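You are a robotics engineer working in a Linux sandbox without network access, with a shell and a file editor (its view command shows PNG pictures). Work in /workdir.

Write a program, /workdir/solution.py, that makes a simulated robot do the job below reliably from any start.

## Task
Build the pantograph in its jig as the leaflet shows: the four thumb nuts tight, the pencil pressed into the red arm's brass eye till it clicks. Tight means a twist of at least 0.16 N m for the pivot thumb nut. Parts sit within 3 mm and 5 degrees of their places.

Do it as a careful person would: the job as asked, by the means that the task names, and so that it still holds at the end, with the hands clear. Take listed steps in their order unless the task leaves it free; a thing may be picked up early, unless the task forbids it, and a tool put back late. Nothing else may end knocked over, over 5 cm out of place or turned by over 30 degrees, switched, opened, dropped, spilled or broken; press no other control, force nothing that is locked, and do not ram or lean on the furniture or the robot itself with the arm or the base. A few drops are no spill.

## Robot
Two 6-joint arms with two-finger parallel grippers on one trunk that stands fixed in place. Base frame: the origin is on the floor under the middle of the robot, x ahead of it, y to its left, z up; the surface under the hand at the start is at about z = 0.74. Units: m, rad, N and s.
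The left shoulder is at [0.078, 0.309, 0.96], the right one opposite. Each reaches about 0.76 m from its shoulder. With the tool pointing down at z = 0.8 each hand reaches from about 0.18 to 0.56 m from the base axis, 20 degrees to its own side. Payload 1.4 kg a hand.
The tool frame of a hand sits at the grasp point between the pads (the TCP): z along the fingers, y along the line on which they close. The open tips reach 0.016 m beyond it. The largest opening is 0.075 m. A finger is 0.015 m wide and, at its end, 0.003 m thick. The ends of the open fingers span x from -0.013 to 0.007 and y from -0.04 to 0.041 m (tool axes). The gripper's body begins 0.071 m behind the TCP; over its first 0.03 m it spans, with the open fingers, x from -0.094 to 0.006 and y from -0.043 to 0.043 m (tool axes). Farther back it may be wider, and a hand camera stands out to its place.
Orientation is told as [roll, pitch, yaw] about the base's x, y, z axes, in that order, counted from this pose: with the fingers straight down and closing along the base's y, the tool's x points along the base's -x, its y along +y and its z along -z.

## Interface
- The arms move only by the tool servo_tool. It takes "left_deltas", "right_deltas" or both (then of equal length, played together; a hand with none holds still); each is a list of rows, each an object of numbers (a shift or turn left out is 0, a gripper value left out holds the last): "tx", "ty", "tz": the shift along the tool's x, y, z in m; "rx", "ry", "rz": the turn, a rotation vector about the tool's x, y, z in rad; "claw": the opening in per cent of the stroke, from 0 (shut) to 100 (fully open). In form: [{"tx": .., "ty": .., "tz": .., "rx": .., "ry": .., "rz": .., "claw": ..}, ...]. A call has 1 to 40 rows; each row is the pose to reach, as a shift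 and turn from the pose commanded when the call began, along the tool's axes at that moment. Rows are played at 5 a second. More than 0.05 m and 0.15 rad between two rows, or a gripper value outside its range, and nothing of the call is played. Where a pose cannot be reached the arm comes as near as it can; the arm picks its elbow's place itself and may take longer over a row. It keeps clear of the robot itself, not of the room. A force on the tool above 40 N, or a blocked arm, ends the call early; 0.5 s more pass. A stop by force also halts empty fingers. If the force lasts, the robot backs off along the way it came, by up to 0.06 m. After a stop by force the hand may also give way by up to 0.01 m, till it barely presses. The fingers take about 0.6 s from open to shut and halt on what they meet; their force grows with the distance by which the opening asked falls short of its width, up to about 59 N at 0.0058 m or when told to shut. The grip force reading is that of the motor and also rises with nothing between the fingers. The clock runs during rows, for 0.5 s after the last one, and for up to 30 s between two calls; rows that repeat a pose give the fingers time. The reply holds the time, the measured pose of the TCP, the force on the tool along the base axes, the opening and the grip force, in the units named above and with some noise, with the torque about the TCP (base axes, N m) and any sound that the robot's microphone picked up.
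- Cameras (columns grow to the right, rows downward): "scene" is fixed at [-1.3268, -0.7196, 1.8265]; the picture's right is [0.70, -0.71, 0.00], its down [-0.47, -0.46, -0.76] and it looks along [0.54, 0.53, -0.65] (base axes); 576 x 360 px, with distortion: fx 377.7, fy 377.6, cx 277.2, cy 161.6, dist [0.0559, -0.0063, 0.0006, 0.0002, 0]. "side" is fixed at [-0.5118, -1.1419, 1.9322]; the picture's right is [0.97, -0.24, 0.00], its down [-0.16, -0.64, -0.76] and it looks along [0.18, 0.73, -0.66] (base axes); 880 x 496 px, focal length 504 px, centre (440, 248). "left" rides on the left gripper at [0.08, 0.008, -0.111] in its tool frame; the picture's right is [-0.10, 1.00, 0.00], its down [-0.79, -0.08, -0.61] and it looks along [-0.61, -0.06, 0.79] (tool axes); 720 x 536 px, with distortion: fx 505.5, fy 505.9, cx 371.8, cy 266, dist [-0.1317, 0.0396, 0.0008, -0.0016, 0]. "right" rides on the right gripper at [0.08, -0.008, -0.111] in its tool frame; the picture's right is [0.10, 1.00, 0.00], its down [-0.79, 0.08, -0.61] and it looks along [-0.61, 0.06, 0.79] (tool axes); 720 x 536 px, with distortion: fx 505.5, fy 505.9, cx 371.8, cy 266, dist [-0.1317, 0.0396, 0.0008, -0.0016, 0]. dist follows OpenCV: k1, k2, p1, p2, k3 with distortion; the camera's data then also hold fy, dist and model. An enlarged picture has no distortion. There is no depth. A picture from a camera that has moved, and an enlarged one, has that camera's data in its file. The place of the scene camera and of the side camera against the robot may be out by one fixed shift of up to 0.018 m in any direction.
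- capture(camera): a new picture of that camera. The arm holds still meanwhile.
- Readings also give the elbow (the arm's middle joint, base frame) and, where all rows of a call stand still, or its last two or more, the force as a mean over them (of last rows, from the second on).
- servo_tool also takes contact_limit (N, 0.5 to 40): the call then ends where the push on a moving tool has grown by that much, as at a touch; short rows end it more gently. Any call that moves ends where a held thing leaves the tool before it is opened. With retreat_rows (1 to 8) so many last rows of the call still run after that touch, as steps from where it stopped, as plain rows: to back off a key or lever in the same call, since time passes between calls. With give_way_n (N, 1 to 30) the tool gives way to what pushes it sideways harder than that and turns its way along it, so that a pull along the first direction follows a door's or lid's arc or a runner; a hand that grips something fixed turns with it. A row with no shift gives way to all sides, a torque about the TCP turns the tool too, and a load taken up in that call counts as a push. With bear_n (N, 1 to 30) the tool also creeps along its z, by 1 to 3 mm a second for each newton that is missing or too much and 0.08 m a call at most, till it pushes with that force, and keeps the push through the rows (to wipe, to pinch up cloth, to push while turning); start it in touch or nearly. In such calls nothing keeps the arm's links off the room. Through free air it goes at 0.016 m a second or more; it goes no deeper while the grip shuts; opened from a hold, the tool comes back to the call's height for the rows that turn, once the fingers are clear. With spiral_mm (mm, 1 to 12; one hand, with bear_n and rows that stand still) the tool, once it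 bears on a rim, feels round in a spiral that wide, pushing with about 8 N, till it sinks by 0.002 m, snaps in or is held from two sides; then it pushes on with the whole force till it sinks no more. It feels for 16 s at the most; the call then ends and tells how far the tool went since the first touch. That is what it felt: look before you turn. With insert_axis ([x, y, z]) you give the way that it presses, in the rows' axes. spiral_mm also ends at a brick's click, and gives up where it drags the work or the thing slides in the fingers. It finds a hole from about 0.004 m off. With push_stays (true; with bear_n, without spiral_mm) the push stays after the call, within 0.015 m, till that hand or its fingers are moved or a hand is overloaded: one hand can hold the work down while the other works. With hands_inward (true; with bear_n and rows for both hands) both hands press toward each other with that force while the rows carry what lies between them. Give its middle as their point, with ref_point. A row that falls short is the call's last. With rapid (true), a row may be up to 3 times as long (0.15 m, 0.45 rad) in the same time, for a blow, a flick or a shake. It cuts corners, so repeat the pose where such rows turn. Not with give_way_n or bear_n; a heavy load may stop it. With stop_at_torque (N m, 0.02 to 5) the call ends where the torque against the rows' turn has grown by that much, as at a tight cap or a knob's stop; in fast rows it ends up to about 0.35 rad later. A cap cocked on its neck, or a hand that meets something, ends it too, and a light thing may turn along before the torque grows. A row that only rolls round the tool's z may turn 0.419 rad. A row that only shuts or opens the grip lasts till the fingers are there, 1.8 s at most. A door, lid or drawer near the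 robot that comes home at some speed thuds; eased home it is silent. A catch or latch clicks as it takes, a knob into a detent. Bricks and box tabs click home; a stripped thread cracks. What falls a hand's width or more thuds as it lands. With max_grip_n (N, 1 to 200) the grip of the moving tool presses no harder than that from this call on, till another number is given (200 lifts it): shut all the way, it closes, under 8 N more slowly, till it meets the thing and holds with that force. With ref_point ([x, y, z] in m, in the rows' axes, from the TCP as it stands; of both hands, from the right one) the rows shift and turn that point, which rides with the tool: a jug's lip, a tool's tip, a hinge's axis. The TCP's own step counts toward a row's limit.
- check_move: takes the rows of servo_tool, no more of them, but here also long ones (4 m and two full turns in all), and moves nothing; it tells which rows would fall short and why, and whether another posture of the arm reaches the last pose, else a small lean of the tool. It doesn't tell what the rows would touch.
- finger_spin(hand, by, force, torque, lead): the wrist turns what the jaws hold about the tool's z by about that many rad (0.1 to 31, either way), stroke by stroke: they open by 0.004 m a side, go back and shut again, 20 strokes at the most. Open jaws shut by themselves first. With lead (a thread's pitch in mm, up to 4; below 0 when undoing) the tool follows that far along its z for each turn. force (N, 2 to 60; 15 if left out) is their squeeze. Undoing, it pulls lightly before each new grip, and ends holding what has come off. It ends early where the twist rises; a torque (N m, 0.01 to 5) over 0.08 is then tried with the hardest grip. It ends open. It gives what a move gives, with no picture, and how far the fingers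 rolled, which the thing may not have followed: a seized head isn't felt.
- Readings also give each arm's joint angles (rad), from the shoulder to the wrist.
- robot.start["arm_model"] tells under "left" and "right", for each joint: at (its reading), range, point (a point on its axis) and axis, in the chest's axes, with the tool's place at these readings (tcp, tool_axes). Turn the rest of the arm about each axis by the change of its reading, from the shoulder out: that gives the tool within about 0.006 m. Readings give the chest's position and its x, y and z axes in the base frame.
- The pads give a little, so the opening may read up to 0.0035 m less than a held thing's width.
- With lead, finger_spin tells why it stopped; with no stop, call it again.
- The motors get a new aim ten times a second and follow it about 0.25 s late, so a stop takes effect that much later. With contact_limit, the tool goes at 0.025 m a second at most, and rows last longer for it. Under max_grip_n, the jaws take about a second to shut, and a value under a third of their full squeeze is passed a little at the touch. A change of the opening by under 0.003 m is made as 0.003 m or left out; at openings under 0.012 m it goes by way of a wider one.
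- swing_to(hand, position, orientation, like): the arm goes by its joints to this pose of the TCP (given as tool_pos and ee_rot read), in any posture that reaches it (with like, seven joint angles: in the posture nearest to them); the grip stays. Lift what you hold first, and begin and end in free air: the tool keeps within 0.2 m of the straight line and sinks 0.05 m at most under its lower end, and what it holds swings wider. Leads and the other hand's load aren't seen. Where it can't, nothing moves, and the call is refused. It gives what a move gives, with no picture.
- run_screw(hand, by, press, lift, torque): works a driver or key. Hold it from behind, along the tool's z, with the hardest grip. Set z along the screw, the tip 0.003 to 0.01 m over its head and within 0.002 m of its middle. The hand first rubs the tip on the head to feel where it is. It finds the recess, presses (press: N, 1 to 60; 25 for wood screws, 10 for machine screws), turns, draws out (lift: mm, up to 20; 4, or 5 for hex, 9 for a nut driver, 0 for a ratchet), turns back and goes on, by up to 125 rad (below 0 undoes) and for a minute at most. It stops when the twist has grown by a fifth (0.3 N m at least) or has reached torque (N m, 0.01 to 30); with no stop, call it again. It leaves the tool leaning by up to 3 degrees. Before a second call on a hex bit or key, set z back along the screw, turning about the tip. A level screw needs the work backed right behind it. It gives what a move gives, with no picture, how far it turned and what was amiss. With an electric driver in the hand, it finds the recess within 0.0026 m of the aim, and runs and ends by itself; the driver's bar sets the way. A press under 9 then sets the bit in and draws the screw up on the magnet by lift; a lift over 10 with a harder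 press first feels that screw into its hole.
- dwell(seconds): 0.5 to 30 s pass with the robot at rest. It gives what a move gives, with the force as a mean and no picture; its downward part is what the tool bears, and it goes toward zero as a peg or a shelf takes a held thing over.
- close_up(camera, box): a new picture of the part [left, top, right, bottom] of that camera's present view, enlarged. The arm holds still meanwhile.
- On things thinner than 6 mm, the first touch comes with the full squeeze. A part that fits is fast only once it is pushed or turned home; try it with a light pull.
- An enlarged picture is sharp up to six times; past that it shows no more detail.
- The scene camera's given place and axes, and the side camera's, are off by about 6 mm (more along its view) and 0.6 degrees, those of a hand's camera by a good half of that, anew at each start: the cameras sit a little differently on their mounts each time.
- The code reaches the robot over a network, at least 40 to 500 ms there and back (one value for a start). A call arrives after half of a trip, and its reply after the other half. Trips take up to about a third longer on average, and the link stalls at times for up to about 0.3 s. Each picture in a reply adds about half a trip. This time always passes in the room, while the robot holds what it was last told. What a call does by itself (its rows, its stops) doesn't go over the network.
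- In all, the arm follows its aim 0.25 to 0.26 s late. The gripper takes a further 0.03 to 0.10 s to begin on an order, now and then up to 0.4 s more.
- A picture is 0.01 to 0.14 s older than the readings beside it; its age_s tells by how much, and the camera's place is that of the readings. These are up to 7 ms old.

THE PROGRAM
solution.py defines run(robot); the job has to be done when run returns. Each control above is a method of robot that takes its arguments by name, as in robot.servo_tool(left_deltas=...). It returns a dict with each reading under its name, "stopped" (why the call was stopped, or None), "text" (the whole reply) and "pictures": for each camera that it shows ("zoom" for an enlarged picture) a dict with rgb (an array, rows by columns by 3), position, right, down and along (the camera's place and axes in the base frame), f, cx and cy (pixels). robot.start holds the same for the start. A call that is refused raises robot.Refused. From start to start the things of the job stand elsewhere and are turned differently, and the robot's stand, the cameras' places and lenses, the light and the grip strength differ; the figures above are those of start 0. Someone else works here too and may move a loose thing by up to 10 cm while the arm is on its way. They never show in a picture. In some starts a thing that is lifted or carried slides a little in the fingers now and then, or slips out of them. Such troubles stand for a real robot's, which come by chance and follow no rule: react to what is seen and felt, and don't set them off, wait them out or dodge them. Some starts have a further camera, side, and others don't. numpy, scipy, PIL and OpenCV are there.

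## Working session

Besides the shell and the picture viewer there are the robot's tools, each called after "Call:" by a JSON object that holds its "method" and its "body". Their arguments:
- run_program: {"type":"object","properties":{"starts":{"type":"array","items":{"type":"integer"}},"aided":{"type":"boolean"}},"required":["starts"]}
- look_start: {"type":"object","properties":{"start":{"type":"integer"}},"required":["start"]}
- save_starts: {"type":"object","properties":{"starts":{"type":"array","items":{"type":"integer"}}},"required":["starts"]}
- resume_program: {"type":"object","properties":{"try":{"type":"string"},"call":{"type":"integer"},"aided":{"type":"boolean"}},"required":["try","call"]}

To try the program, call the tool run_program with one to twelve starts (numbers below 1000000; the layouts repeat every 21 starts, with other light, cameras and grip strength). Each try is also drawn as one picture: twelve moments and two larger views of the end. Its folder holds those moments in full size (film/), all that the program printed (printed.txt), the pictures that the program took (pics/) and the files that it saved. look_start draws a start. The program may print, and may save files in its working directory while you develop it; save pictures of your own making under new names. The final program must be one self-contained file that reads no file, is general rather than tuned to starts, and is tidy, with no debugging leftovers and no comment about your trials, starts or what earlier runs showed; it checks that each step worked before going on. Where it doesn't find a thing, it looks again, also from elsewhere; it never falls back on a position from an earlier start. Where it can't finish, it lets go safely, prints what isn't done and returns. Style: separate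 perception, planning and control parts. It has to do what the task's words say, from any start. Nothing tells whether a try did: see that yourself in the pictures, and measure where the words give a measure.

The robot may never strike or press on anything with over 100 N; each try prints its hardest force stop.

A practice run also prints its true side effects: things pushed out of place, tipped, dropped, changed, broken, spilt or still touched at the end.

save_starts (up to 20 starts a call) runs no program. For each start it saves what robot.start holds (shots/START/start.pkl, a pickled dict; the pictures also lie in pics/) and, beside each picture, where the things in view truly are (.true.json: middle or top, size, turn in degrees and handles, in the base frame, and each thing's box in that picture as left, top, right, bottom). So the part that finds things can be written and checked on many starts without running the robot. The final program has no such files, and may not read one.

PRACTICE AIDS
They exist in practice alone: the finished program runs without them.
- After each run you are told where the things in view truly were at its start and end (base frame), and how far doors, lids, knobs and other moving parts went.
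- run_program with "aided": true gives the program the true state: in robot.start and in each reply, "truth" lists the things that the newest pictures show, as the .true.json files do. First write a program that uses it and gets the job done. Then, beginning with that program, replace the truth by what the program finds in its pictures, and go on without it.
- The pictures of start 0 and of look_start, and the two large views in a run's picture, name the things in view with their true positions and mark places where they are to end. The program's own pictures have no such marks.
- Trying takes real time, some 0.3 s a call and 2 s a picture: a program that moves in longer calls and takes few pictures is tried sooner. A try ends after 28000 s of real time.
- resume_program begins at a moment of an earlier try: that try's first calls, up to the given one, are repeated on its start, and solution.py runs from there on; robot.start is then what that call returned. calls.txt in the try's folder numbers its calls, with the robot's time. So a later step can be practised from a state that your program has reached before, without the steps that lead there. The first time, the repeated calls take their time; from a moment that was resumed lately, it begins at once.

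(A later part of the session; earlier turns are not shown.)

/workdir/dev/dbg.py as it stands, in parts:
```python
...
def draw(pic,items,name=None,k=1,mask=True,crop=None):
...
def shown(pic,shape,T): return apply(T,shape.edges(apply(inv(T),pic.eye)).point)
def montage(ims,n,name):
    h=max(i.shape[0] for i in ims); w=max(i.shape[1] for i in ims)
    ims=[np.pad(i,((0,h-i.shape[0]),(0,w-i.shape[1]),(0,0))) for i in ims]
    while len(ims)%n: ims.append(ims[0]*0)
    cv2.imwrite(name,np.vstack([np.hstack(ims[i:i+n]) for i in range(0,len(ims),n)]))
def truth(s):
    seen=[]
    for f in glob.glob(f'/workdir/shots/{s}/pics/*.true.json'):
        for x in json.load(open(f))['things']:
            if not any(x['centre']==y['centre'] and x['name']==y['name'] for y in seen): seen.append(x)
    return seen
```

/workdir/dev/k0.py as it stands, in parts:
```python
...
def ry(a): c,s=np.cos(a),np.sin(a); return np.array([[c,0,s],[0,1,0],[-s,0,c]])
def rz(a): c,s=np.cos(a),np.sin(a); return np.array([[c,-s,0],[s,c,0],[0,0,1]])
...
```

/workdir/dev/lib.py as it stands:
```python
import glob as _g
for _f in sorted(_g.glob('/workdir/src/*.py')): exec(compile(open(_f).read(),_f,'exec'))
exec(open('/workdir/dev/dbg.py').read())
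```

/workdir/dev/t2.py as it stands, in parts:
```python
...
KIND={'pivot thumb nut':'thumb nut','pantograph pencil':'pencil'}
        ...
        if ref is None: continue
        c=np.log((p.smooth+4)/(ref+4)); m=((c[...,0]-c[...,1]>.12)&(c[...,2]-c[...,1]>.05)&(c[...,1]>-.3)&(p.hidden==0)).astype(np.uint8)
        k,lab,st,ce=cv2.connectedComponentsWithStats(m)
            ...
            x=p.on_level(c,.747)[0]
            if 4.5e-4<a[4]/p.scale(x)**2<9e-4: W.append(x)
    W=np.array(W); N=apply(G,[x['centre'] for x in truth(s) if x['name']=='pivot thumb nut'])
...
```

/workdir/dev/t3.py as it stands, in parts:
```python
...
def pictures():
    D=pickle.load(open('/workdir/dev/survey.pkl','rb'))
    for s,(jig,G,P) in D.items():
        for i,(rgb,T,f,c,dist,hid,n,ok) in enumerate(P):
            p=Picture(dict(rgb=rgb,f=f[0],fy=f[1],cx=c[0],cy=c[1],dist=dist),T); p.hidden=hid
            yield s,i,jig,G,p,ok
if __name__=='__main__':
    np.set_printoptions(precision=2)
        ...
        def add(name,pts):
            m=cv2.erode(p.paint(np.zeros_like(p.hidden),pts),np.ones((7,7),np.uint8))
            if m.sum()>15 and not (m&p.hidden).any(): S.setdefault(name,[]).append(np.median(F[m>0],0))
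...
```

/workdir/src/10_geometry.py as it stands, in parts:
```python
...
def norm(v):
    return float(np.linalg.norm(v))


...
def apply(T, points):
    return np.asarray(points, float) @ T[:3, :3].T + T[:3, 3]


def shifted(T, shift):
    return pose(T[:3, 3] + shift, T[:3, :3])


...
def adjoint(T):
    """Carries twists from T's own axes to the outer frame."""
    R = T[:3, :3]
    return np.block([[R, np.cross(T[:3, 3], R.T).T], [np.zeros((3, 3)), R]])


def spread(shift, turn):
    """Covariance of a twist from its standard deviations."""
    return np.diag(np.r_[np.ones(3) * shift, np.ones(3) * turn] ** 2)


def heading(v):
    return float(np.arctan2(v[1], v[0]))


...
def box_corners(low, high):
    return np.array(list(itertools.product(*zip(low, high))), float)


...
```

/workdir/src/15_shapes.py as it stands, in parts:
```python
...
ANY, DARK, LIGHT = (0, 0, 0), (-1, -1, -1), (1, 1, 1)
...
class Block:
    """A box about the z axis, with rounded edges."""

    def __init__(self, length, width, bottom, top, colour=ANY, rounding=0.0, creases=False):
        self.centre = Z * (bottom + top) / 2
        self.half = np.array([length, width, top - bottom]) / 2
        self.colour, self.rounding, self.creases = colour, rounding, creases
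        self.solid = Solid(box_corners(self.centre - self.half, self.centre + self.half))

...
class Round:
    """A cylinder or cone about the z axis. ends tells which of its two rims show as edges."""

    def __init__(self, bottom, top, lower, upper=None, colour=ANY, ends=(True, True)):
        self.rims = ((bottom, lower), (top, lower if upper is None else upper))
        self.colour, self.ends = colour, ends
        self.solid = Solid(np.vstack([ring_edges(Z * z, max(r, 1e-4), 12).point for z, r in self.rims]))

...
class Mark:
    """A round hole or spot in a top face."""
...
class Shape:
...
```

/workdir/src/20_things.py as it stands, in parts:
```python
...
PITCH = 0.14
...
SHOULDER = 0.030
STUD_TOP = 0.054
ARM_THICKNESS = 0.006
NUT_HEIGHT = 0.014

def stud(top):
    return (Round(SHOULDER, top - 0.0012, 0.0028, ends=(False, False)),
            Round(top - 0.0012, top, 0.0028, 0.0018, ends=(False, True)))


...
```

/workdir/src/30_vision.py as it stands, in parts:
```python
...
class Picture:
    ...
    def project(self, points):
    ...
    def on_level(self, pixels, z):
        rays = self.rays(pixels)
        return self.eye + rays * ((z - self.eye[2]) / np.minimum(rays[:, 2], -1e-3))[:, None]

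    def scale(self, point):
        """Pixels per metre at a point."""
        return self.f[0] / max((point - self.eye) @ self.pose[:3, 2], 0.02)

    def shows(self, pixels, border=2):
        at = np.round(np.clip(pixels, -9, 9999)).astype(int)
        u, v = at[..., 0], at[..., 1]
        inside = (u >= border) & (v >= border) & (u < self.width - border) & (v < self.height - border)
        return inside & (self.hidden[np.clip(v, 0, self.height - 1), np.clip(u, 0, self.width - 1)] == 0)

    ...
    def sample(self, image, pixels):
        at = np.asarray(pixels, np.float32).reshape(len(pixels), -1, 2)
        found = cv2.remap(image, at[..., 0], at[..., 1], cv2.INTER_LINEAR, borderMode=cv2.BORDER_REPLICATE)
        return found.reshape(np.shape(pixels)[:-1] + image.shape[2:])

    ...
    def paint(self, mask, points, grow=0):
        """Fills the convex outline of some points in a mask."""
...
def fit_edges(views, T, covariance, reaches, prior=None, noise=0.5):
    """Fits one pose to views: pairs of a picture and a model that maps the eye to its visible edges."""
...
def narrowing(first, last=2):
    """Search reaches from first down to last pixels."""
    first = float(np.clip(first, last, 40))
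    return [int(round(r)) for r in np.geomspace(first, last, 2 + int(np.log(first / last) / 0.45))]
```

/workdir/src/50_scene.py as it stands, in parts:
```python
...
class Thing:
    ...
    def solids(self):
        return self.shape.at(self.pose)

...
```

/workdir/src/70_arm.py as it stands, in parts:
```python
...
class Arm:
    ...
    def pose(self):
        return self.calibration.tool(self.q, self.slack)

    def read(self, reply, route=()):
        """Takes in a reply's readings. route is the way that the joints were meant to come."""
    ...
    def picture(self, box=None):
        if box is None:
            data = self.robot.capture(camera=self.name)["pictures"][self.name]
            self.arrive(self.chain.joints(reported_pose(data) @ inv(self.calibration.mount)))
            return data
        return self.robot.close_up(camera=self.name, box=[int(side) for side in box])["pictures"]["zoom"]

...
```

```bash
cd /workdir; python dev/t1.py 5 | cut -c1-150
```

```text
left fingers 0.98 124 [ 0.6 -2.8  1.9  3.1  7.  -0.5]
right fingers 1.0 124 [-0.2  0.8  2.3 -4.6  1.   1.6]
1 left False None [0. 0. 0. 0. 0. 0.] [0. 0. 0. 0. 0. 0.] 0.14
3 left True (0.98, 228, 4) [  7.1   7.    4.   21.5 -14.6 -12.8] [-0.   0.1 -0.2  0.1  0.2 -0.1] 0.17
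5 left True (0.98, 267, 11) [ 2.3  0.7  0.7  1.7  5.  -1.8] [-0.1 -0.1 -0.  -0.  -0.   0.1] 0.02
7 left True (0.95, 100, 11) [ 1.3 -0.5 -0.5  5.6  5.8  1.8] [-0.  -0.  -0.  -0.  -0.1 -0. ] 0.02
9 left True (0.96, 90, 16) [ 1.   0.1 -1.4 -5.2  1.3 -3.9] [ 0.   0.   0.1  0.  -0.1  0.1] 0.02
10 left False (0.0, 0, 0) [0. 0. 0. 0. 0. 0.] [0. 0. 0. 0. 0. 0.] 0.01
12 right True (1.0, 113, 4) [  4.9   4.7  10.1 -47.7 -48.   57.9] [ 2.3 -0.8  1.1  0.   0.4 -0. ] 0.06
14 right False (1.0, 24, 37) [0. 0. 0. 0. 0. 0.] [0. 0. 0. 0. 0. 0.] 0.02
16 right True (1.0, 244, 37) [  4.8  -4.6  -6.5   5.9  -2.1 -13. ] [-0.  -0.1  0.  -0.2 -0.4 -0.1] 0.04
18 right True (1.0, 229, 7) [ 0.2  0.7 -0.6  2.  -1.2  3.4] [-0.  -0.   0.  -0.1  0.1 -0.2] 0.02
20 right True (0.98, 89, 11) [-0.  -1.2 -0.5  2.4 -0.6  1.1] [ 0.  0.  0. -0.  0. -0.] 0.02
22 right True (1.0, 60, 12) [-1.8  0.8 -1.  -3.9  0.8  2.5] [ 0.  0.  0.  0.  0. -0.] 0.02
23 right False (0.0, 0, 0) [0. 0. 0. 0. 0. 0.] [0. 0. 0. 0. 0. 0.] 0.01
[353.9 -17.7 758. ] 0.011242779333820415
[[ -1.2  -6.   -4.7  32.  -26.7  -3.8]
 [  0.    1.2   1.2   9.6   3.    0. ]
 [  2.4   0.9   0.2   0.1   0.8   2.3]
 [ 20.3   7.2  -1.7   5.3 -10.8   8.9]
 [  0.5  -2.8   1.8   3.1   7.4  -0.4]
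 [ -0.3   0.2   0.3   0.1  -0.2   1.8]]
[[ -0.5   3.3 -13.2 -23.7 -11.2  80.9]
 [  0.    0.9   0.6   6.8   3.1   0. ]
 [  2.1   0.8   0.2   0.4   1.5   1.2]
 [  5.5  -0.8  -0.   -1.8 -14.3  12.5]
 [  0.1   0.8   2.   -4.3  -1.8   3.5]
 [ -0.2  -0.6   0.6   0.5  -0.9  -0.5]]
```

View /workdir/m1.png

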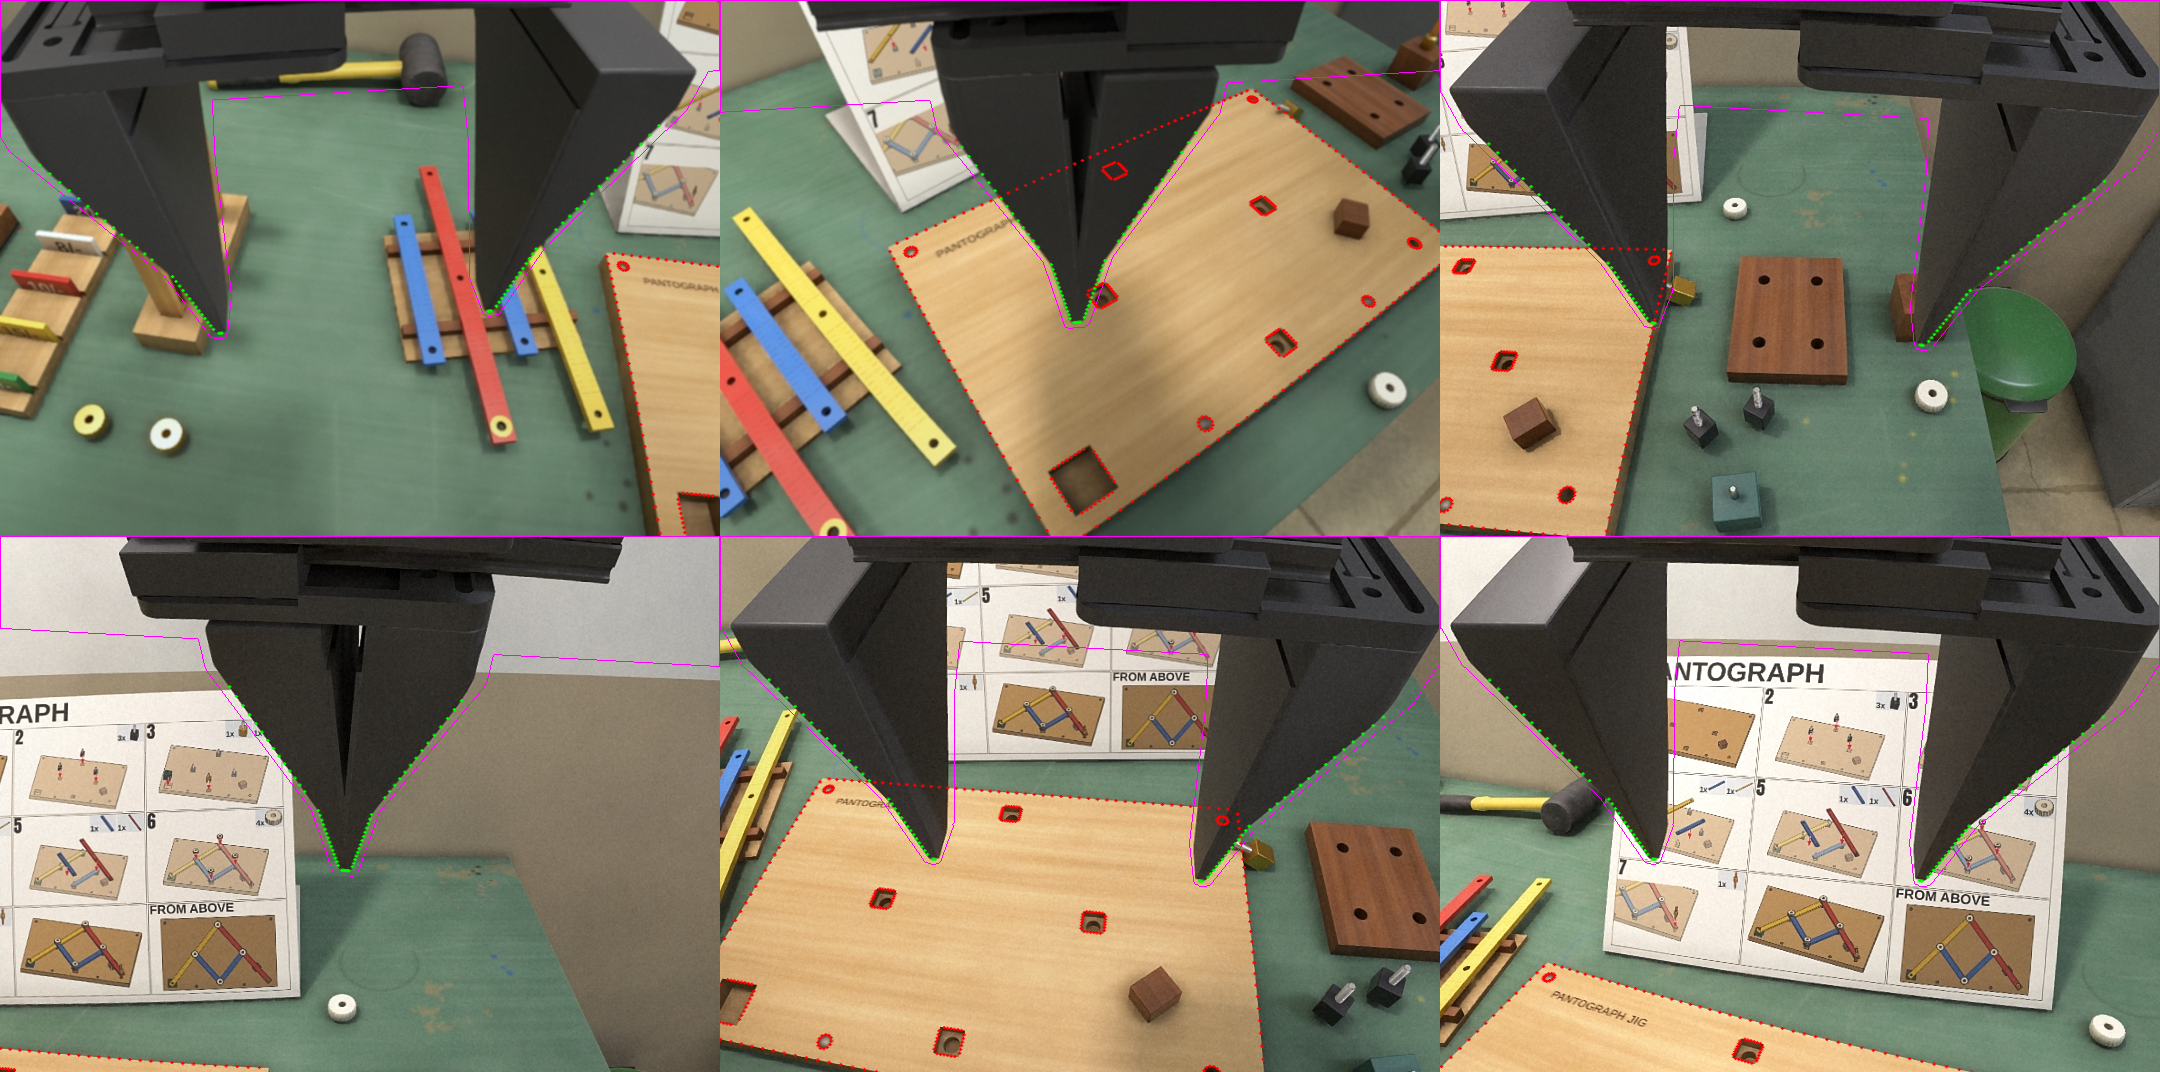

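```bash
cd /workdir; sed -i 's/(c\[...,2\]-c\[...,1\]>.05)/(c[...,2]-c[...,1]>-.03)/; s/4.5e-4<a\[4\]\/p.scale(x)\*\*2<9e-4/4.5e-4<a[4]\/p.scale(x)**2<11e-4/' dev/t2.py; python dev/t2.py | cut -c1-70; python dev/t3.py
```

```text
0 10 [0.6 0.8 0. ] jig true [342.5 -20.1 758. ] yaw 0.077 [array([102.
1 11 [0.8 0.8 0. ] jig true [342.1  29.3 758. ] yaw -0.011 [array([122
3 17 [1.1 1.3 0. ] jig true [390.5  78.8 758. ] yaw -0.022 [array([109
4 18 [1.6 0.8 0. ] jig true [442.7 -20.8 758. ] yaw -0.005 [array([ 99
5 7 [0.2 0.7 0. ] jig true [342.2 -20.3 758. ] yaw 0.011 [array([104.,
6 9 [0.4 0.5 0. ] jig true [441.9  29.8 758. ] yaw 0.063 [array([148.,
7 7 [0.8 0.8 0. ] jig true [341.  -20.4 758. ] yaw 0.057 [array([138.,
8 13 [1.2 1.  0. ] jig true [441.8 129.7 758. ] yaw 0.011 [array([109.
9 11 [0.5 0.3 0. ] jig true [341.9 -20.3 758. ] yaw -0.039 [array([ 99
10 11 [0.8 1.1 0. ] jig true [391.6  30.1 758. ] yaw 0.028 [array([ 83
pivot post     123 [-1.39 -1.1  -0.85 -0.58 -0.38] [0.09 0.18 0.21 0.26 0.3 ] [0.01 0.06 0.14 0.16 0.17]
anchor arm     49 [0.34 0.41 0.48 0.6  0.71] [0.18 0.2  0.25 0.33 0.4 ] [-0.77 -0.64 -0.5  -0.33 -0.15]
link arm       97 [-0.    0.04  0.09  0.21  0.3 ] [-0.23 -0.21 -0.17 -0.13 -0.09] [0.43 0.49 0.56 0.59 0.6 ]
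pencil arm     51 [-0.48 -0.4  -0.31 -0.22 -0.12] [0.76 0.9  1.03 1.11 1.16] [0.   0.02 0.04 0.06 0.08]
thumb nut      144 [0.19 0.36 0.51 0.64 0.7 ] [0.18 0.2  0.24 0.27 0.28] [0.05 0.08 0.12 0.18 0.2 ]
jig            53 [0.16 0.26 0.35 0.46 0.52] [0.23 0.36 0.39 0.43 0.45] [-0.21 -0.18 -0.16 -0.14 -0.09]
prop           58 [-1.2  -0.81 -0.44 -0.24 -0.04] [0.54 0.56 0.59 0.67 0.73] [-0.43 -0.3  -0.2  -0.16 -0.14]
tracer post    43 [-0.53 -0.37 -0.14  0.05  0.2 ] [0.08 0.16 0.24 0.4  0.49] [-0.76 -0.64 -0.18 -0.    0.02]
stand          29 [-1.15 -0.91 -0.56 -0.35 -0.27] [0.58 0.59 0.63 0.64 0.71] [-0.45 -0.36 -0.28 -0.21 -0.18]
pencil         27 [-0.74 -0.42 -0.21 -0.06  0.16] [0.49 0.53 0.58 0.63 0.69] [-1.19 -0.96 -0.76 -0.69 -0.62]
anchor block   33 [-0.88 -0.67 -0.31 -0.07  0.12] [-0.27 -0.21 -0.13 -0.03  0.07] [0.02 0.05 0.09 0.12 0.14]
post holder    9 [-0.49 -0.37 -0.31 -0.26 -0.26] [0.6  0.61 0.61 0.63 0.64] [-0.23 -0.22 -0.2  -0.19 -0.18]
pencil stand   16 [-0.96 -0.9  -0.54 -0.36 -0.29] [0.57 0.59 0.62 0.63 0.7 ] [-0.41 -0.34 -0.3  -0.23 -0.17]
```

```bash
cd /workdir; python - <<'E'
s=open('src/15_shapes.py').read()
s=s.replace('''    def __init__(self, length, width, bottom, top, colour=ANY, rounding=0.0, creases=False):
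        self.centre''','''    def __init__(self, stuff, length, width, bottom, top, colour=ANY, rounding=0.0, creases=False):
        self.stuff = stuff
        self.centre''')
s=s.replace('''    def __init__(self, bottom, top, lower, upper=None, colour=ANY, ends=(True, True)):
''','''    def __init__(self, stuff, bottom, top, lower, upper=None, colour=ANY, ends=(True, True)):
        self.stuff = stuff
''')
open('src/15_shapes.py','w').write(s)
s=open('src/20_things.py').read()
i=s.index('def stud(top)')
s=s[:i]+'''def stud(top, chamfer, tip):
    return (Round("steel", SHOULDER, top - chamfer, 0.0029, ends=(False, False)),
            Round("steel", top - chamfer, top, 0.0029, tip, ends=(False, True)))


def bar(stuff, holes):
    return Shape(Block(stuff, PITCH * (holes - 1) + 0.024, 0.018, 0, ARM_THICKNESS),
                 *(Mark((PITCH * (k - (holes - 1) / 2), 0, ARM_THICKNESS), 0.0033, ANY) for k in range(holes)))


SHAPES = {
    "pivot post": Shape(Block("black", 0.018, 0.018, 0.008, SHOULDER, DARK, 0.0008),
                        Round("steel", 0, 0.008, 0.004, ends=(False, False)), *stud(STUD_TOP, 0.0012, 0.0018)),
    "tracer post": Shape(Block("gold", 0.018, 0.018, 0.008, SHOULDER, ANY, 0.0008),
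                         Round("steel", 0, 0.008, 0.0001, 0.0042, ends=(False, False)), *stud(STUD_TOP, 0.0012, 0.0018)),
    "anchor block": Shape(Block("teal", 0.032, 0.032, 0, SHOULDER, ANY, 0.0008, creases=True), *stud(0.046, 0.002, 0.0016)),
    "thumb nut": Shape(Round("white", 0.0005, NUT_HEIGHT - 0.0005, 0.0127, colour=LIGHT), Mark(Z * NUT_HEIGHT, 0.0033)),
    "anchor arm": bar("yellow", 3),
    "link arm": bar("blue", 2),
    "pencil arm": bar("red", 3),
    "pencil": Shape(Round("gold", 0.041, 0.053, 0.008, ends=(True, False)),
                    Round("gold", 0, 0.041, 0.004, ends=(False, False)),
                    Round("gold", 0.053, 0.057, 0.008, 0.004, ends=(False, False)),
                    Round("gold", 0.057, 0.081, 0.004, ends=(False, True))),
    "pencil stand": Shape(Block("brown", 0.044, 0.044, 0, 0.044, creases=True)),
    "post holder": Shape(Block("brown", 0.1, 0.13, 0, 0.018)),
    "prop": Shape(Block("brown", 0.024, 0.03, 0, 0.018, DARK)),
}
BARS = ("anchor arm", "link arm", "pencil arm")
POSTS = ("pivot post", "tracer post")
'''
open('src/20_things.py','w').write(s)
E
python - <<'E'
exec(open('/workdir/dev/t3.py').read().replace("if __name__=='__main__'","if 0"))
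for s in (3,4,5,8):
    print([ (x['name'],x['centre'],x['size'],x['yaw']) for x in truth(s) if 'stand' in x['name'] or 'holder' in x['name'] or 'pencil' in x['name'] or 'rest' in x['name']])
names=set()
for s in range(25): names|={x['name'] for x in truth(s)}
print(names)
E
ls runs/00[4-7]*/pics | grep zoom.png | head -50
```

```text
[('pencil arm', [0.443, 0.437, 0.759], [0.304, 0.018, 0.006], 180.0), ('pantograph pencil', [0.485, -0.351, 0.783], [0.016, 0.016, 0.081], -104.0), ('arm rest', [0.443, 0.417, 0.748], [0.16, 0.14, 0.016], -90.0)]
[('pencil arm', [0.566, 0.339, 0.759], [0.304, 0.018, 0.006], 179.0), ('pantograph pencil', [0.43, -0.413, 0.783], [0.016, 0.016, 0.081], -111.0), ('pencil stand', [0.43, -0.413, 0.762], [0.044, 0.044, 0.044], -111.0)]
[('pencil arm', [0.531, 0.341, 0.759], [0.304, 0.018, 0.006], -166.0), ('pantograph pencil', [0.517, -0.473, 0.783], [0.016, 0.016, 0.081], -87.0)]
[('pencil arm', [0.505, 0.49, 0.759], [0.304, 0.018, 0.006], 156.0), ('pantograph pencil', [0.6, -0.309, 0.783], [0.016, 0.016, 0.081], -94.0), ('arm rest', [0.497, 0.472, 0.748], [0.16, 0.14, 0.016], -114.0), ('pencil stand', [0.6, -0.309, 0.762], [0.044, 0.044, 0.044], -94.0)]
{'tracer post', 'pantograph pencil', 'arm rest', 'pencil stand', 'post holder', 'brass thumb nut', 'pencil arm', 'side upright', 'pivot post', 'anchor arm', 'anchor block', 'pivot thumb nut', 'link arm'}
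005_zoom.png
006_zoom.png
007_zoom.png
008_zoom.png
003_zoom.png
004_zoom.png
005_zoom.png
006_zoom.png
007_zoom.png
008_zoom.png
009_zoom.png
010_zoom.png
012_zoom.png
013_zoom.png
023_zoom.png
024_zoom.png
025_zoom.png
026_zoom.png
027_zoom.png
```

```bash
cd /workdir; cat > src/40_parts.py <<'E'

# ----------------------------------------------------------------------------
# Perception: finding loose things by their colours and outlines
# ----------------------------------------------------------------------------

# Ranges of the logarithms of brightness, red over green and blue over green, against the table's.
MATERIALS = {
    "black": ((-9, -0.25), (0.09, 0.38), (-0.05, 0.4)),
    "white": ((-0.4, 9), (0.11, 0.37), (-0.03, 0.4)),
    "steel": ((-9, 9), (0.08, 0.38), (-0.05, 0.4)),
    "teal": ((-9, 0.2), (-0.9, -0.06), (-0.06, 0.28)),
    "blue": ((-9, 9), (-0.9, 0.12), (0.28, 9)),
    "red": ((-9, 9), (0.6, 9), (-0.09, 0.4)),
    "yellow": ((0, 9), (0.08, 0.5), (-9, -0.24)),
    "gold": ((-9, 9), (0.1, 1.0), (-9, -0.42)),
    "brown": ((-9, 0.15), (0.47, 0.85), (-0.55, -0.08)),
    "table": ((-9, 9), (-0.08, 0.09), (-0.14, 0.14)),
}
Finding = namedtuple("Finding", "kind pose score")


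def table_colour(picture):
    colours = picture.smooth[::4, ::4][picture.hidden[::4, ::4] == 0]
    red, green, blue = colours.T
    table = colours[(green > 1.1 * red) & (green > 1.02 * blue) & (blue > 0.85 * red) & (green > 50)]
    return np.median(table, 0) if len(table) > 600 else None


class Materials(dict):
    """For each material, how well each pixel fits it: from -1 to 1, and 0 where hidden."""

    def __init__(self, picture, table):
        red, green, blue = np.log((picture.smooth + 4) / (table + 4)).astype(np.float32).transpose(2, 0, 1)
        glare = np.clip((picture.smooth[..., 1] - 215) / 40, 0, 1)
        self.channels = (green, red - green, (blue - green) * (1 + 0.7 * glare))
        self.visible = (picture.hidden == 0).astype(np.float32)

    def __missing__(self, stuff):
        inside = [np.minimum(value - low, high - value) / soft
                  for value, (low, high), soft in zip(self.channels, MATERIALS[stuff], (0.15, 0.04, 0.04))]
        self[stuff] = np.clip(np.minimum.reduce(inside), -1, 1) * self.visible
        return self[stuff]


def window(image, low, high):
    """A part of an image, with zeros beyond its border."""
    return cv2.warpAffine(image, np.array([[1.0, 0, -low[0]], [0, 1, -low[1]]]), tuple(map(int, high - low)),
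                          flags=cv2.INTER_NEAREST)


def match_outline(picture, materials, shape, T, reach=0):
    """How well a shape covers its materials, at the best shift within reach pixels, and its pose there."""
    pieces = [(piece.stuff, piece.solid.at(T)) for piece in shape.pieces if piece.solid]
    middle = pieces[0][1].middle
    rim = int(np.clip(0.003 * picture.scale(middle), 3, 12))
    at = np.clip(picture.project(apply(T, shape.corners)), -300, 1000)
    low, high = at.min(0).astype(int) - rim - 1, at.max(0).astype(int) + rim + 2
    labels = np.zeros((high - low)[::-1], np.uint8)
    stuffs = list(dict.fromkeys(stuff for stuff, _ in pieces))
    for stuff, solid in sorted(pieces, key=lambda piece: -norm(piece[1].middle - picture.eye)):
        outline = cv2.convexHull(((picture.project(solid.corners) - low) * 4).round().astype(np.int32))
        cv2.fillConvexPoly(labels, outline, 1 + stuffs.index(stuff), shift=2)
    around = cv2.dilate(labels, np.ones((2 * rim + 1, 2 * rim + 1), np.uint8)).astype(bool) & (labels == 0)

    def total(image, mask):
        return cv2.matchTemplate(image, mask.astype(np.float32), cv2.TM_CCORR)

    parts = [window(materials[stuff], low - reach, high + reach) for stuff in stuffs]
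    score = sum(total(part, labels == k) for k, part in enumerate(parts, 1)) - total(np.maximum(parts[0], 0), around)
    _, best, _, place = cv2.minMaxLoc(score)
    point = picture.on_level(picture.project(middle) + place - reach, middle[2])[0]
    return best / max(np.count_nonzero(labels), 1), shifted(T, point - middle)


def resting_poses(kind):
    """The ways in which a thing may rest on a floor at z = 0, with its main piece over the origin."""
    steps = np.arange(24) * np.pi / 12
    turns = [rz(a) for a in steps[:{"thumb nut": 1, "pencil": 1, "post holder": 12}.get(kind, 6)]]
    if kind in POSTS + ("pencil",):
        turns += [rz(a) @ ry(tilt) for a in steps for tilt in (np.pi / 2, 1.05)]
    if kind == "anchor block":
        turns += [rz(a) @ ry(np.pi / 2) for a in steps]
    shape = SHAPES[kind]
    return [pose(-R @ shape.solids[0].middle * (1, 1, 0) - Z * (shape.corners @ R[2]).min(), R) for R in turns]


def in_own_axes(T, shift, turn, about):
    """The covariance of T's twist, from deviations in the base's axes at one of its points."""
    carry = adjoint(inv(T) @ pose(apply(T, about)))
    return carry @ spread(shift, turn) @ carry.T


def refine(picture, shape, T, reach, rise=0.002, tilt=0.03):
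    covariance = in_own_axes(T, (0.01, 0.01, rise), (tilt, tilt, 0.2), shape.solids[0].middle)
    return fit_edges([(picture, shape.edges)], T, covariance, narrowing(reach))


def blobs(mask):
    mask = cv2.morphologyEx(mask.astype(np.uint8), cv2.MORPH_OPEN, np.ones((3, 3), np.uint8))
    count, labels, stats, centres = cv2.connectedComponentsWithStats(mask)
    return [(labels == k, stats[k], centres[k]) for k in np.argsort(-stats[:, 4])[:40] if k and stats[k, 4] > 40]


def find_compact(picture, materials, kind, floor_at):
    """Finds things of a kind that is about as long as wide. floor_at maps a pixel to the floor under it."""
    shape, found = SHAPES[kind], []
    main = shape.solids[0]
    left = materials[shape.pieces[0].stuff] > 0
    rests = resting_poses(kind)
    for _ in range(3):
        before = len(found)
        for _, (_, _, width, height, area), centre in blobs(left):
            floor = floor_at(centre, kind)
            if floor is None:
                continue
            size = picture.scale(picture.on_level(centre, floor)[0]) * main.radius
            if not 0.4 < area / size ** 2 < 9 or max(width, height) > 7 * size:
                continue
            reach = int(max(0.5 * size, max(width, height) / 2 - 0.5 * size))
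            guesses = []
            for rest in rests if floor < TABLE + 0.04 else [np.eye(4)]:
                rest = shifted(rest, Z * floor) if floor < TABLE + 0.04 else pose(Z * (TABLE + 0.003))
                point = picture.on_level(centre, apply(rest, main.middle)[2])[0]
                guesses.append(match_outline(picture, materials, shape, shifted(rest, point * (1, 1, 0)), reach))
            guesses.sort(key=lambda guess: -guess[0])
            fits = [refine(picture, shape, T, max(3, 0.2 * size), tilt=0.03 if T[2, 2] > 0.9 else 0.12)
                    for score, T in guesses[:3] if score > max(0.25, guesses[0][0] - 0.1)]
            rated = [Finding(kind, fit.pose, (match_outline(picture, materials, shape, fit.pose)[0] + fit.support) / 2)
                     for fit in fits]
            if rated and max(finding.score for finding in rated) > 0.5:
                found.append(max(rated, key=lambda finding: finding.score))
                left &= picture.paint(np.zeros_like(picture.hidden), apply(found[-1].pose, shape.corners), 3) == 0
        if len(found) == before:
            break
    return found


def find_bars(picture, materials, kind, top):
    """Finds the arms of a kind whose top faces lie about at a given height."""
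    shape, found = SHAPES[kind], []
    stuff, half = materials[shape.pieces[0].stuff], shape.pieces[0].half[0]
    for mask, _, _ in blobs(stuff > 0)[:4]:
        points = picture.on_level(np.argwhere(mask)[::7, ::-1], top - 0.001)
        middle = np.median(points, 0)
        for _ in range(3):
            _, sizes, axes = np.linalg.svd(points - points.mean(0), full_matrices=False)
            aside = abs((points - middle) @ axes[1])
            points, middle = points[aside <= max(0.013, np.median(aside))], points.mean(0)
        length, width = sizes[:2] / np.sqrt(len(points))
        if length < 0.014 or not 0.003 < width < 0.009:
            continue
        axis = -axes[0] * np.sign(axes[0, 0])
        along = np.arange(-0.35, 0.35, 0.002)
        pixels = picture.project(middle + axis * along[:, None, None] + axes[1] * np.array([-0.0055, 0.0055])[:, None])
        profile = picture.sample(stuff, pixels).max(1) * picture.shows(pixels).all(1)
        apart = abs(along - along[:, None])
        score = (np.where(apart < half, 1, -1.0 * (apart < half + 0.02)) * profile).sum(1)
        best = score.argmax()
        if (score > score[best] - 1.5).sum() > 8 or score[best] < 22:
            continue
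        T = pose((middle + axis * along[best]) * (1, 1, 0) + Z * (top - ARM_THICKNESS), rz(heading(axis)))
        fit = refine(picture, shape, T, 0.003 * picture.scale(middle), tilt=0.01)
        if fit.support > 0.6:
            T = fit.pose
            if kind == "pencil arm":
                ends = apply(T, [[(side * PITCH, y, ARM_THICKNESS) for y in (-0.006, 0.006)] for side in (1, -1)])
                red = picture.sample(stuff, picture.project(ends)).mean(1) * picture.shows(picture.project(ends)).all(1)
                T = T @ pose(R=rz(np.pi * (red[0] > red[1] + 0.5)))
            found.append(Finding(kind, T, fit.support * min(1.0, 0.5 + score[best] * 0.0006 / half)))
    return found
E
cat > dev/t4.py <<'E'
exec(open('/workdir/dev/t3.py').read().replace("if __name__=='__main__'","if 0"))
exec(open('/workdir/src/40_parts.py').read())
def true_pose(x):
    kind=KIND.get(x['name'],x['name'])
    if kind not in SHAPES: return None,None
    R=rz(np.radians(x['yaw']))
    return kind,pose(x['centre'],R)
tot={}; ims=[]; tt=0; n=0; ref0=None
for s,i,jig,G,p,ok in pictures():
    ref=table_colour(p)
    if ref is None: ref=ref0
    ref0=ref
    t=time.time(); M=Materials(p,ref); F=[]
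    def floor_at(px,kind):
        q=apply(inv(jig),p.on_level(px,TABLE+.03)[0])
        if not(-.2<q[0]<.5 and -.75<q[1]<.5) : return None
        if kind=='pencil' and stands and min(norm((p.on_level(px,.79)[0]-T[:3,3])[:2]) for T in stands)<.03: return .784
        return TABLE+.018 if (BOARD[0,:2]<q[:2]).all() and (q[:2]<BOARD[2,:2]).all() else TABLE
    for k in('pencil stand','post holder','pivot post','tracer post','anchor block','thumb nut','pencil'):
        stands=[f.pose for f in F if f.kind=='pencil stand']
        F+=find_compact(p,M,k,floor_at)
    for k in BARS: F+=find_bars(p,M,k,.762)
    tt+=time.time()-t; n+=1
    TT=[(k,G@T,x) for x in truth(s) for k,T in [true_pose(x)] if k]
    used=set()
    for f in F:
        m=apply(f.pose,SHAPES[f.kind].middle)
        c=[(norm(T[:3,3]-m),j) for j,(k,T,x) in enumerate(TT) if k==f.kind]
        if not c and f.kind in('post holder','pencil stand'): continue
        d,j=min(c) if c else (9,None); st=tot.setdefault(f.kind,dict(ok=[],fp=[],miss=0))
        if d<.012: used.add(j); st['ok'].append((d*1e3,f.score))
        else:
            st['fp'].append((s,i,round(f.score,2),round(d*1e3)))
            im=draw(p,[(shown(p,SHAPES[f.kind],f.pose),(0,0,255))],k=2,crop=(m,90)); cv2.putText(im,f'FP{s}/{i} {f.kind[:8]} {f.score:.2f}',(2,14),0,.45,(255,0,255),1); ims.append(im)
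    for j,(k,T,x) in enumerate(TT):
        pts=apply(T,box_corners(-np.array(x['size'])/2,np.array(x['size'])/2))
        if j not in used and p.shows(p.project(pts)).all() and p.shows(p.project(T[:3,3])):
            tot.setdefault(k,dict(ok=[],fp=[],miss=0))['miss']+=1
            im=draw(p,[],k=2,crop=(T[:3,3],90)); cv2.putText(im,f'MISS{s}/{i} {k[:8]}',(2,14),0,.45,(255,255,0),1); ims.append(im)
for k,st in tot.items():
    o=np.array(st['ok']).reshape(-1,2); print(f'{k:13} ok',len(o),'err',np.percentile(o[:,0],[50,90]) if len(o) else '','score',np.percentile(o[:,1]*100,[5,50]) if len(o) else '','fp',len(st['fp']),'miss',st['miss'])
print(tt/n)
montage(ims[:66],11,'m1.png')
E
python dev/t4.py
```

```text
pivot post    ok 95 err [2.8 4.2] score [57.1 67.1] fp 31 miss 28
anchor arm    ok 53 err [3.  4.9] score [56.4 77.7] fp 0 miss 0
link arm      ok 104 err [3.6 5.8] score [58.3 88.4] fp 0 miss 1
thumb nut     ok 142 err [1.9 3. ] score [54.2 69.6] fp 10 miss 9
pencil arm    ok 50 err [2.9 4.9] score [59.7 77.6] fp 5 miss 2
tracer post   ok 33 err [2.5 3.1] score [57.  64.4] fp 24 miss 11
pencil        ok 4 err [3.1 3.5] score [51.3 57.9] fp 17 miss 24
post holder   ok 11 err [5.2 9. ] score [72.  83.4] fp 0 miss 0
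anchor block  ok 25 err [4.7 6.9] score [67.6 85.1] fp 2 miss 10
pencil stand  ok 17 err [5.  7.5] score [64.9 75.7] fp 81 miss 1
1.1244561415452223
```

View /workdir/m1.png

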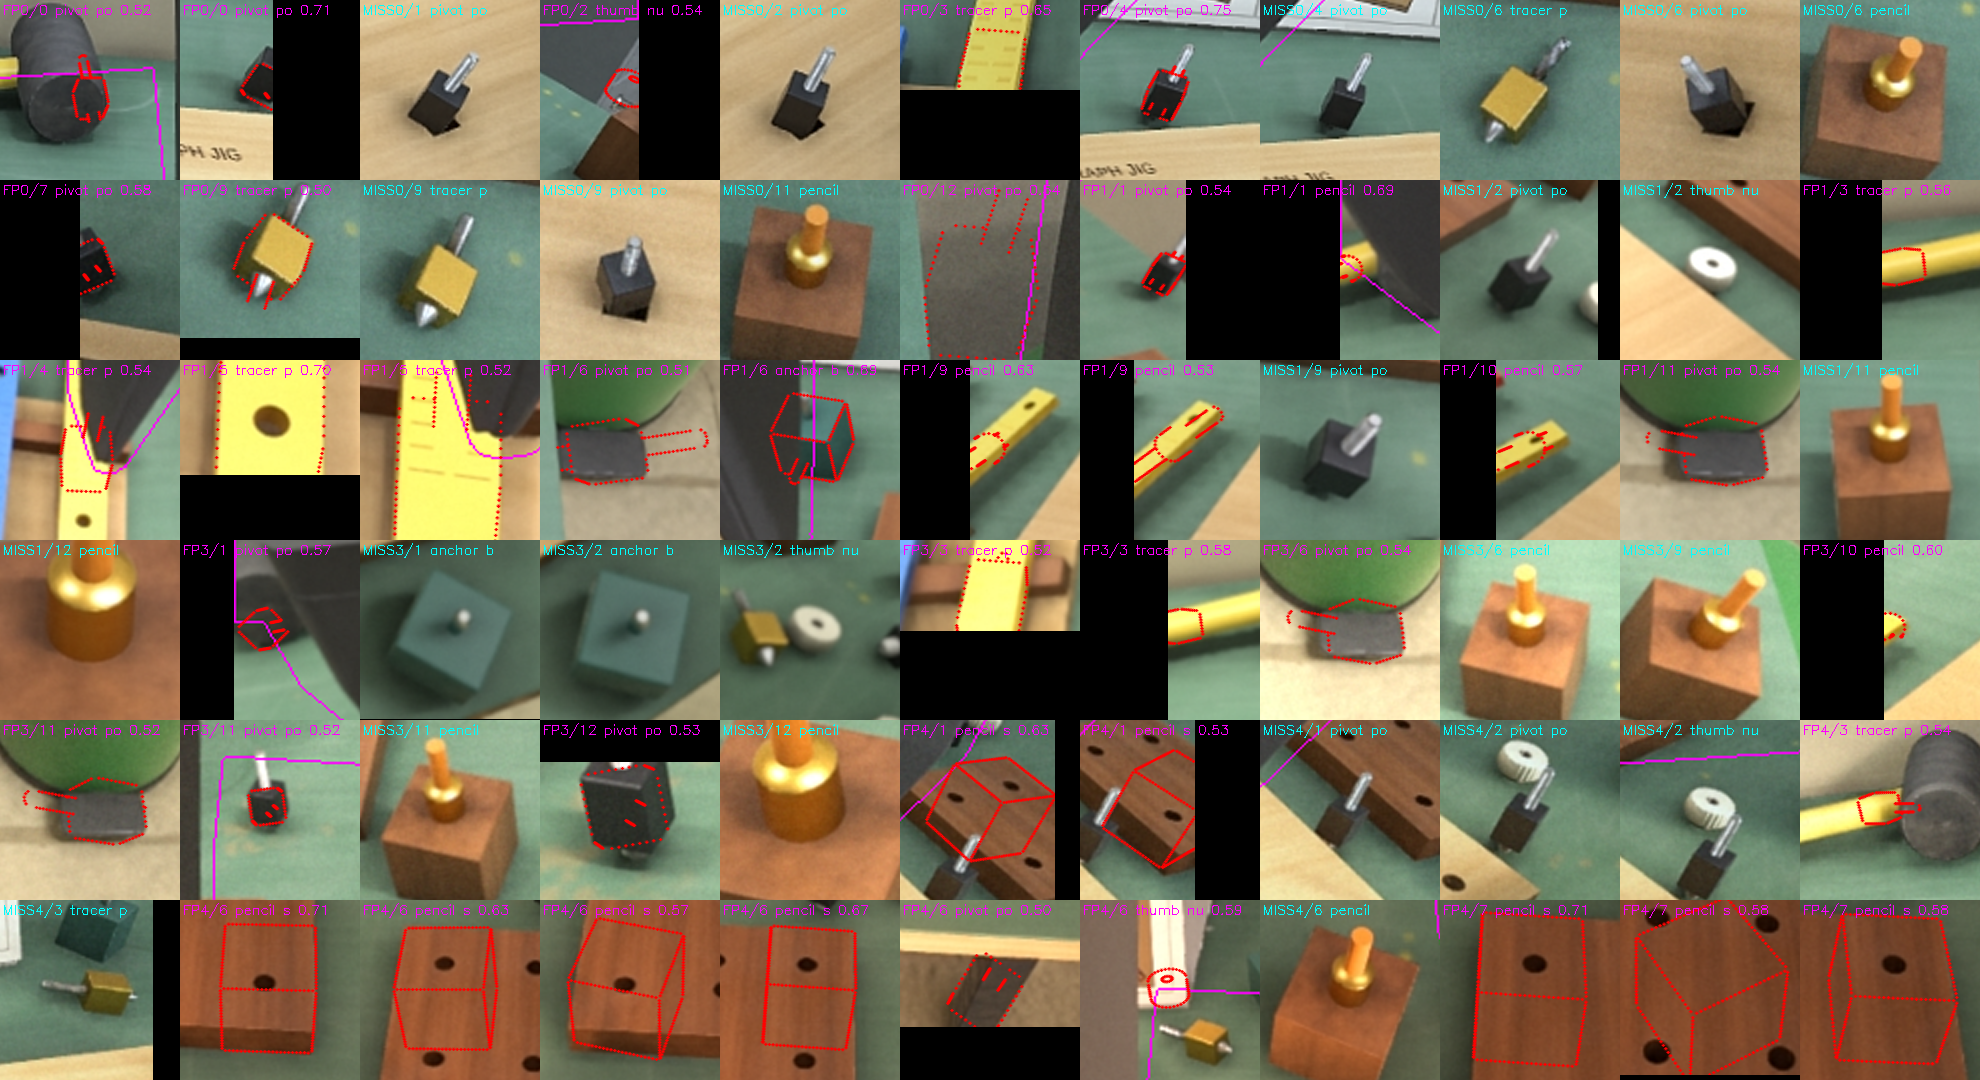

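```bash
cd /workdir; cat > dev/t5.py <<'E'
exec(open('/workdir/dev/t3.py').read().replace("if __name__=='__main__'","if 0"))
ims=[]
want={(0,1),(0,4),(0,6),(1,2),(1,9),(3,1),(3,11),(4,1),(4,2),(4,3),(5,6),(6,6)}
for s,i,jig,G,p,ok in pictures():
    if (s,i) not in want: continue
    ref=table_colour(p); M=Materials(p,ref)
    for x in truth(s):
        k=KIND.get(x['name'],x['name'])
        if k not in('pivot post','tracer post','anchor block','pencil'): continue
        c=apply(G,x['centre'])
        if not p.shows(p.project(c),20): continue
        a=draw(p,[],k=2,crop=(c,60),mask=False); q=copy.copy(p)
        q.rgb=((np.dstack([M[SHAPES[k].pieces[0].stuff],M['steel'],M['table']])+1)*127).astype(np.uint8)
        b=draw(q,[],k=2,crop=(c,60),mask=False); cv2.putText(a,f'{s}/{i}',(2,14),0,.45,(255,0,255),1); ims.append(np.vstack([a,b]))
montage(ims[:48],16,'m1.png')
E
python dev/t5.py
```

```text
(no output)
```

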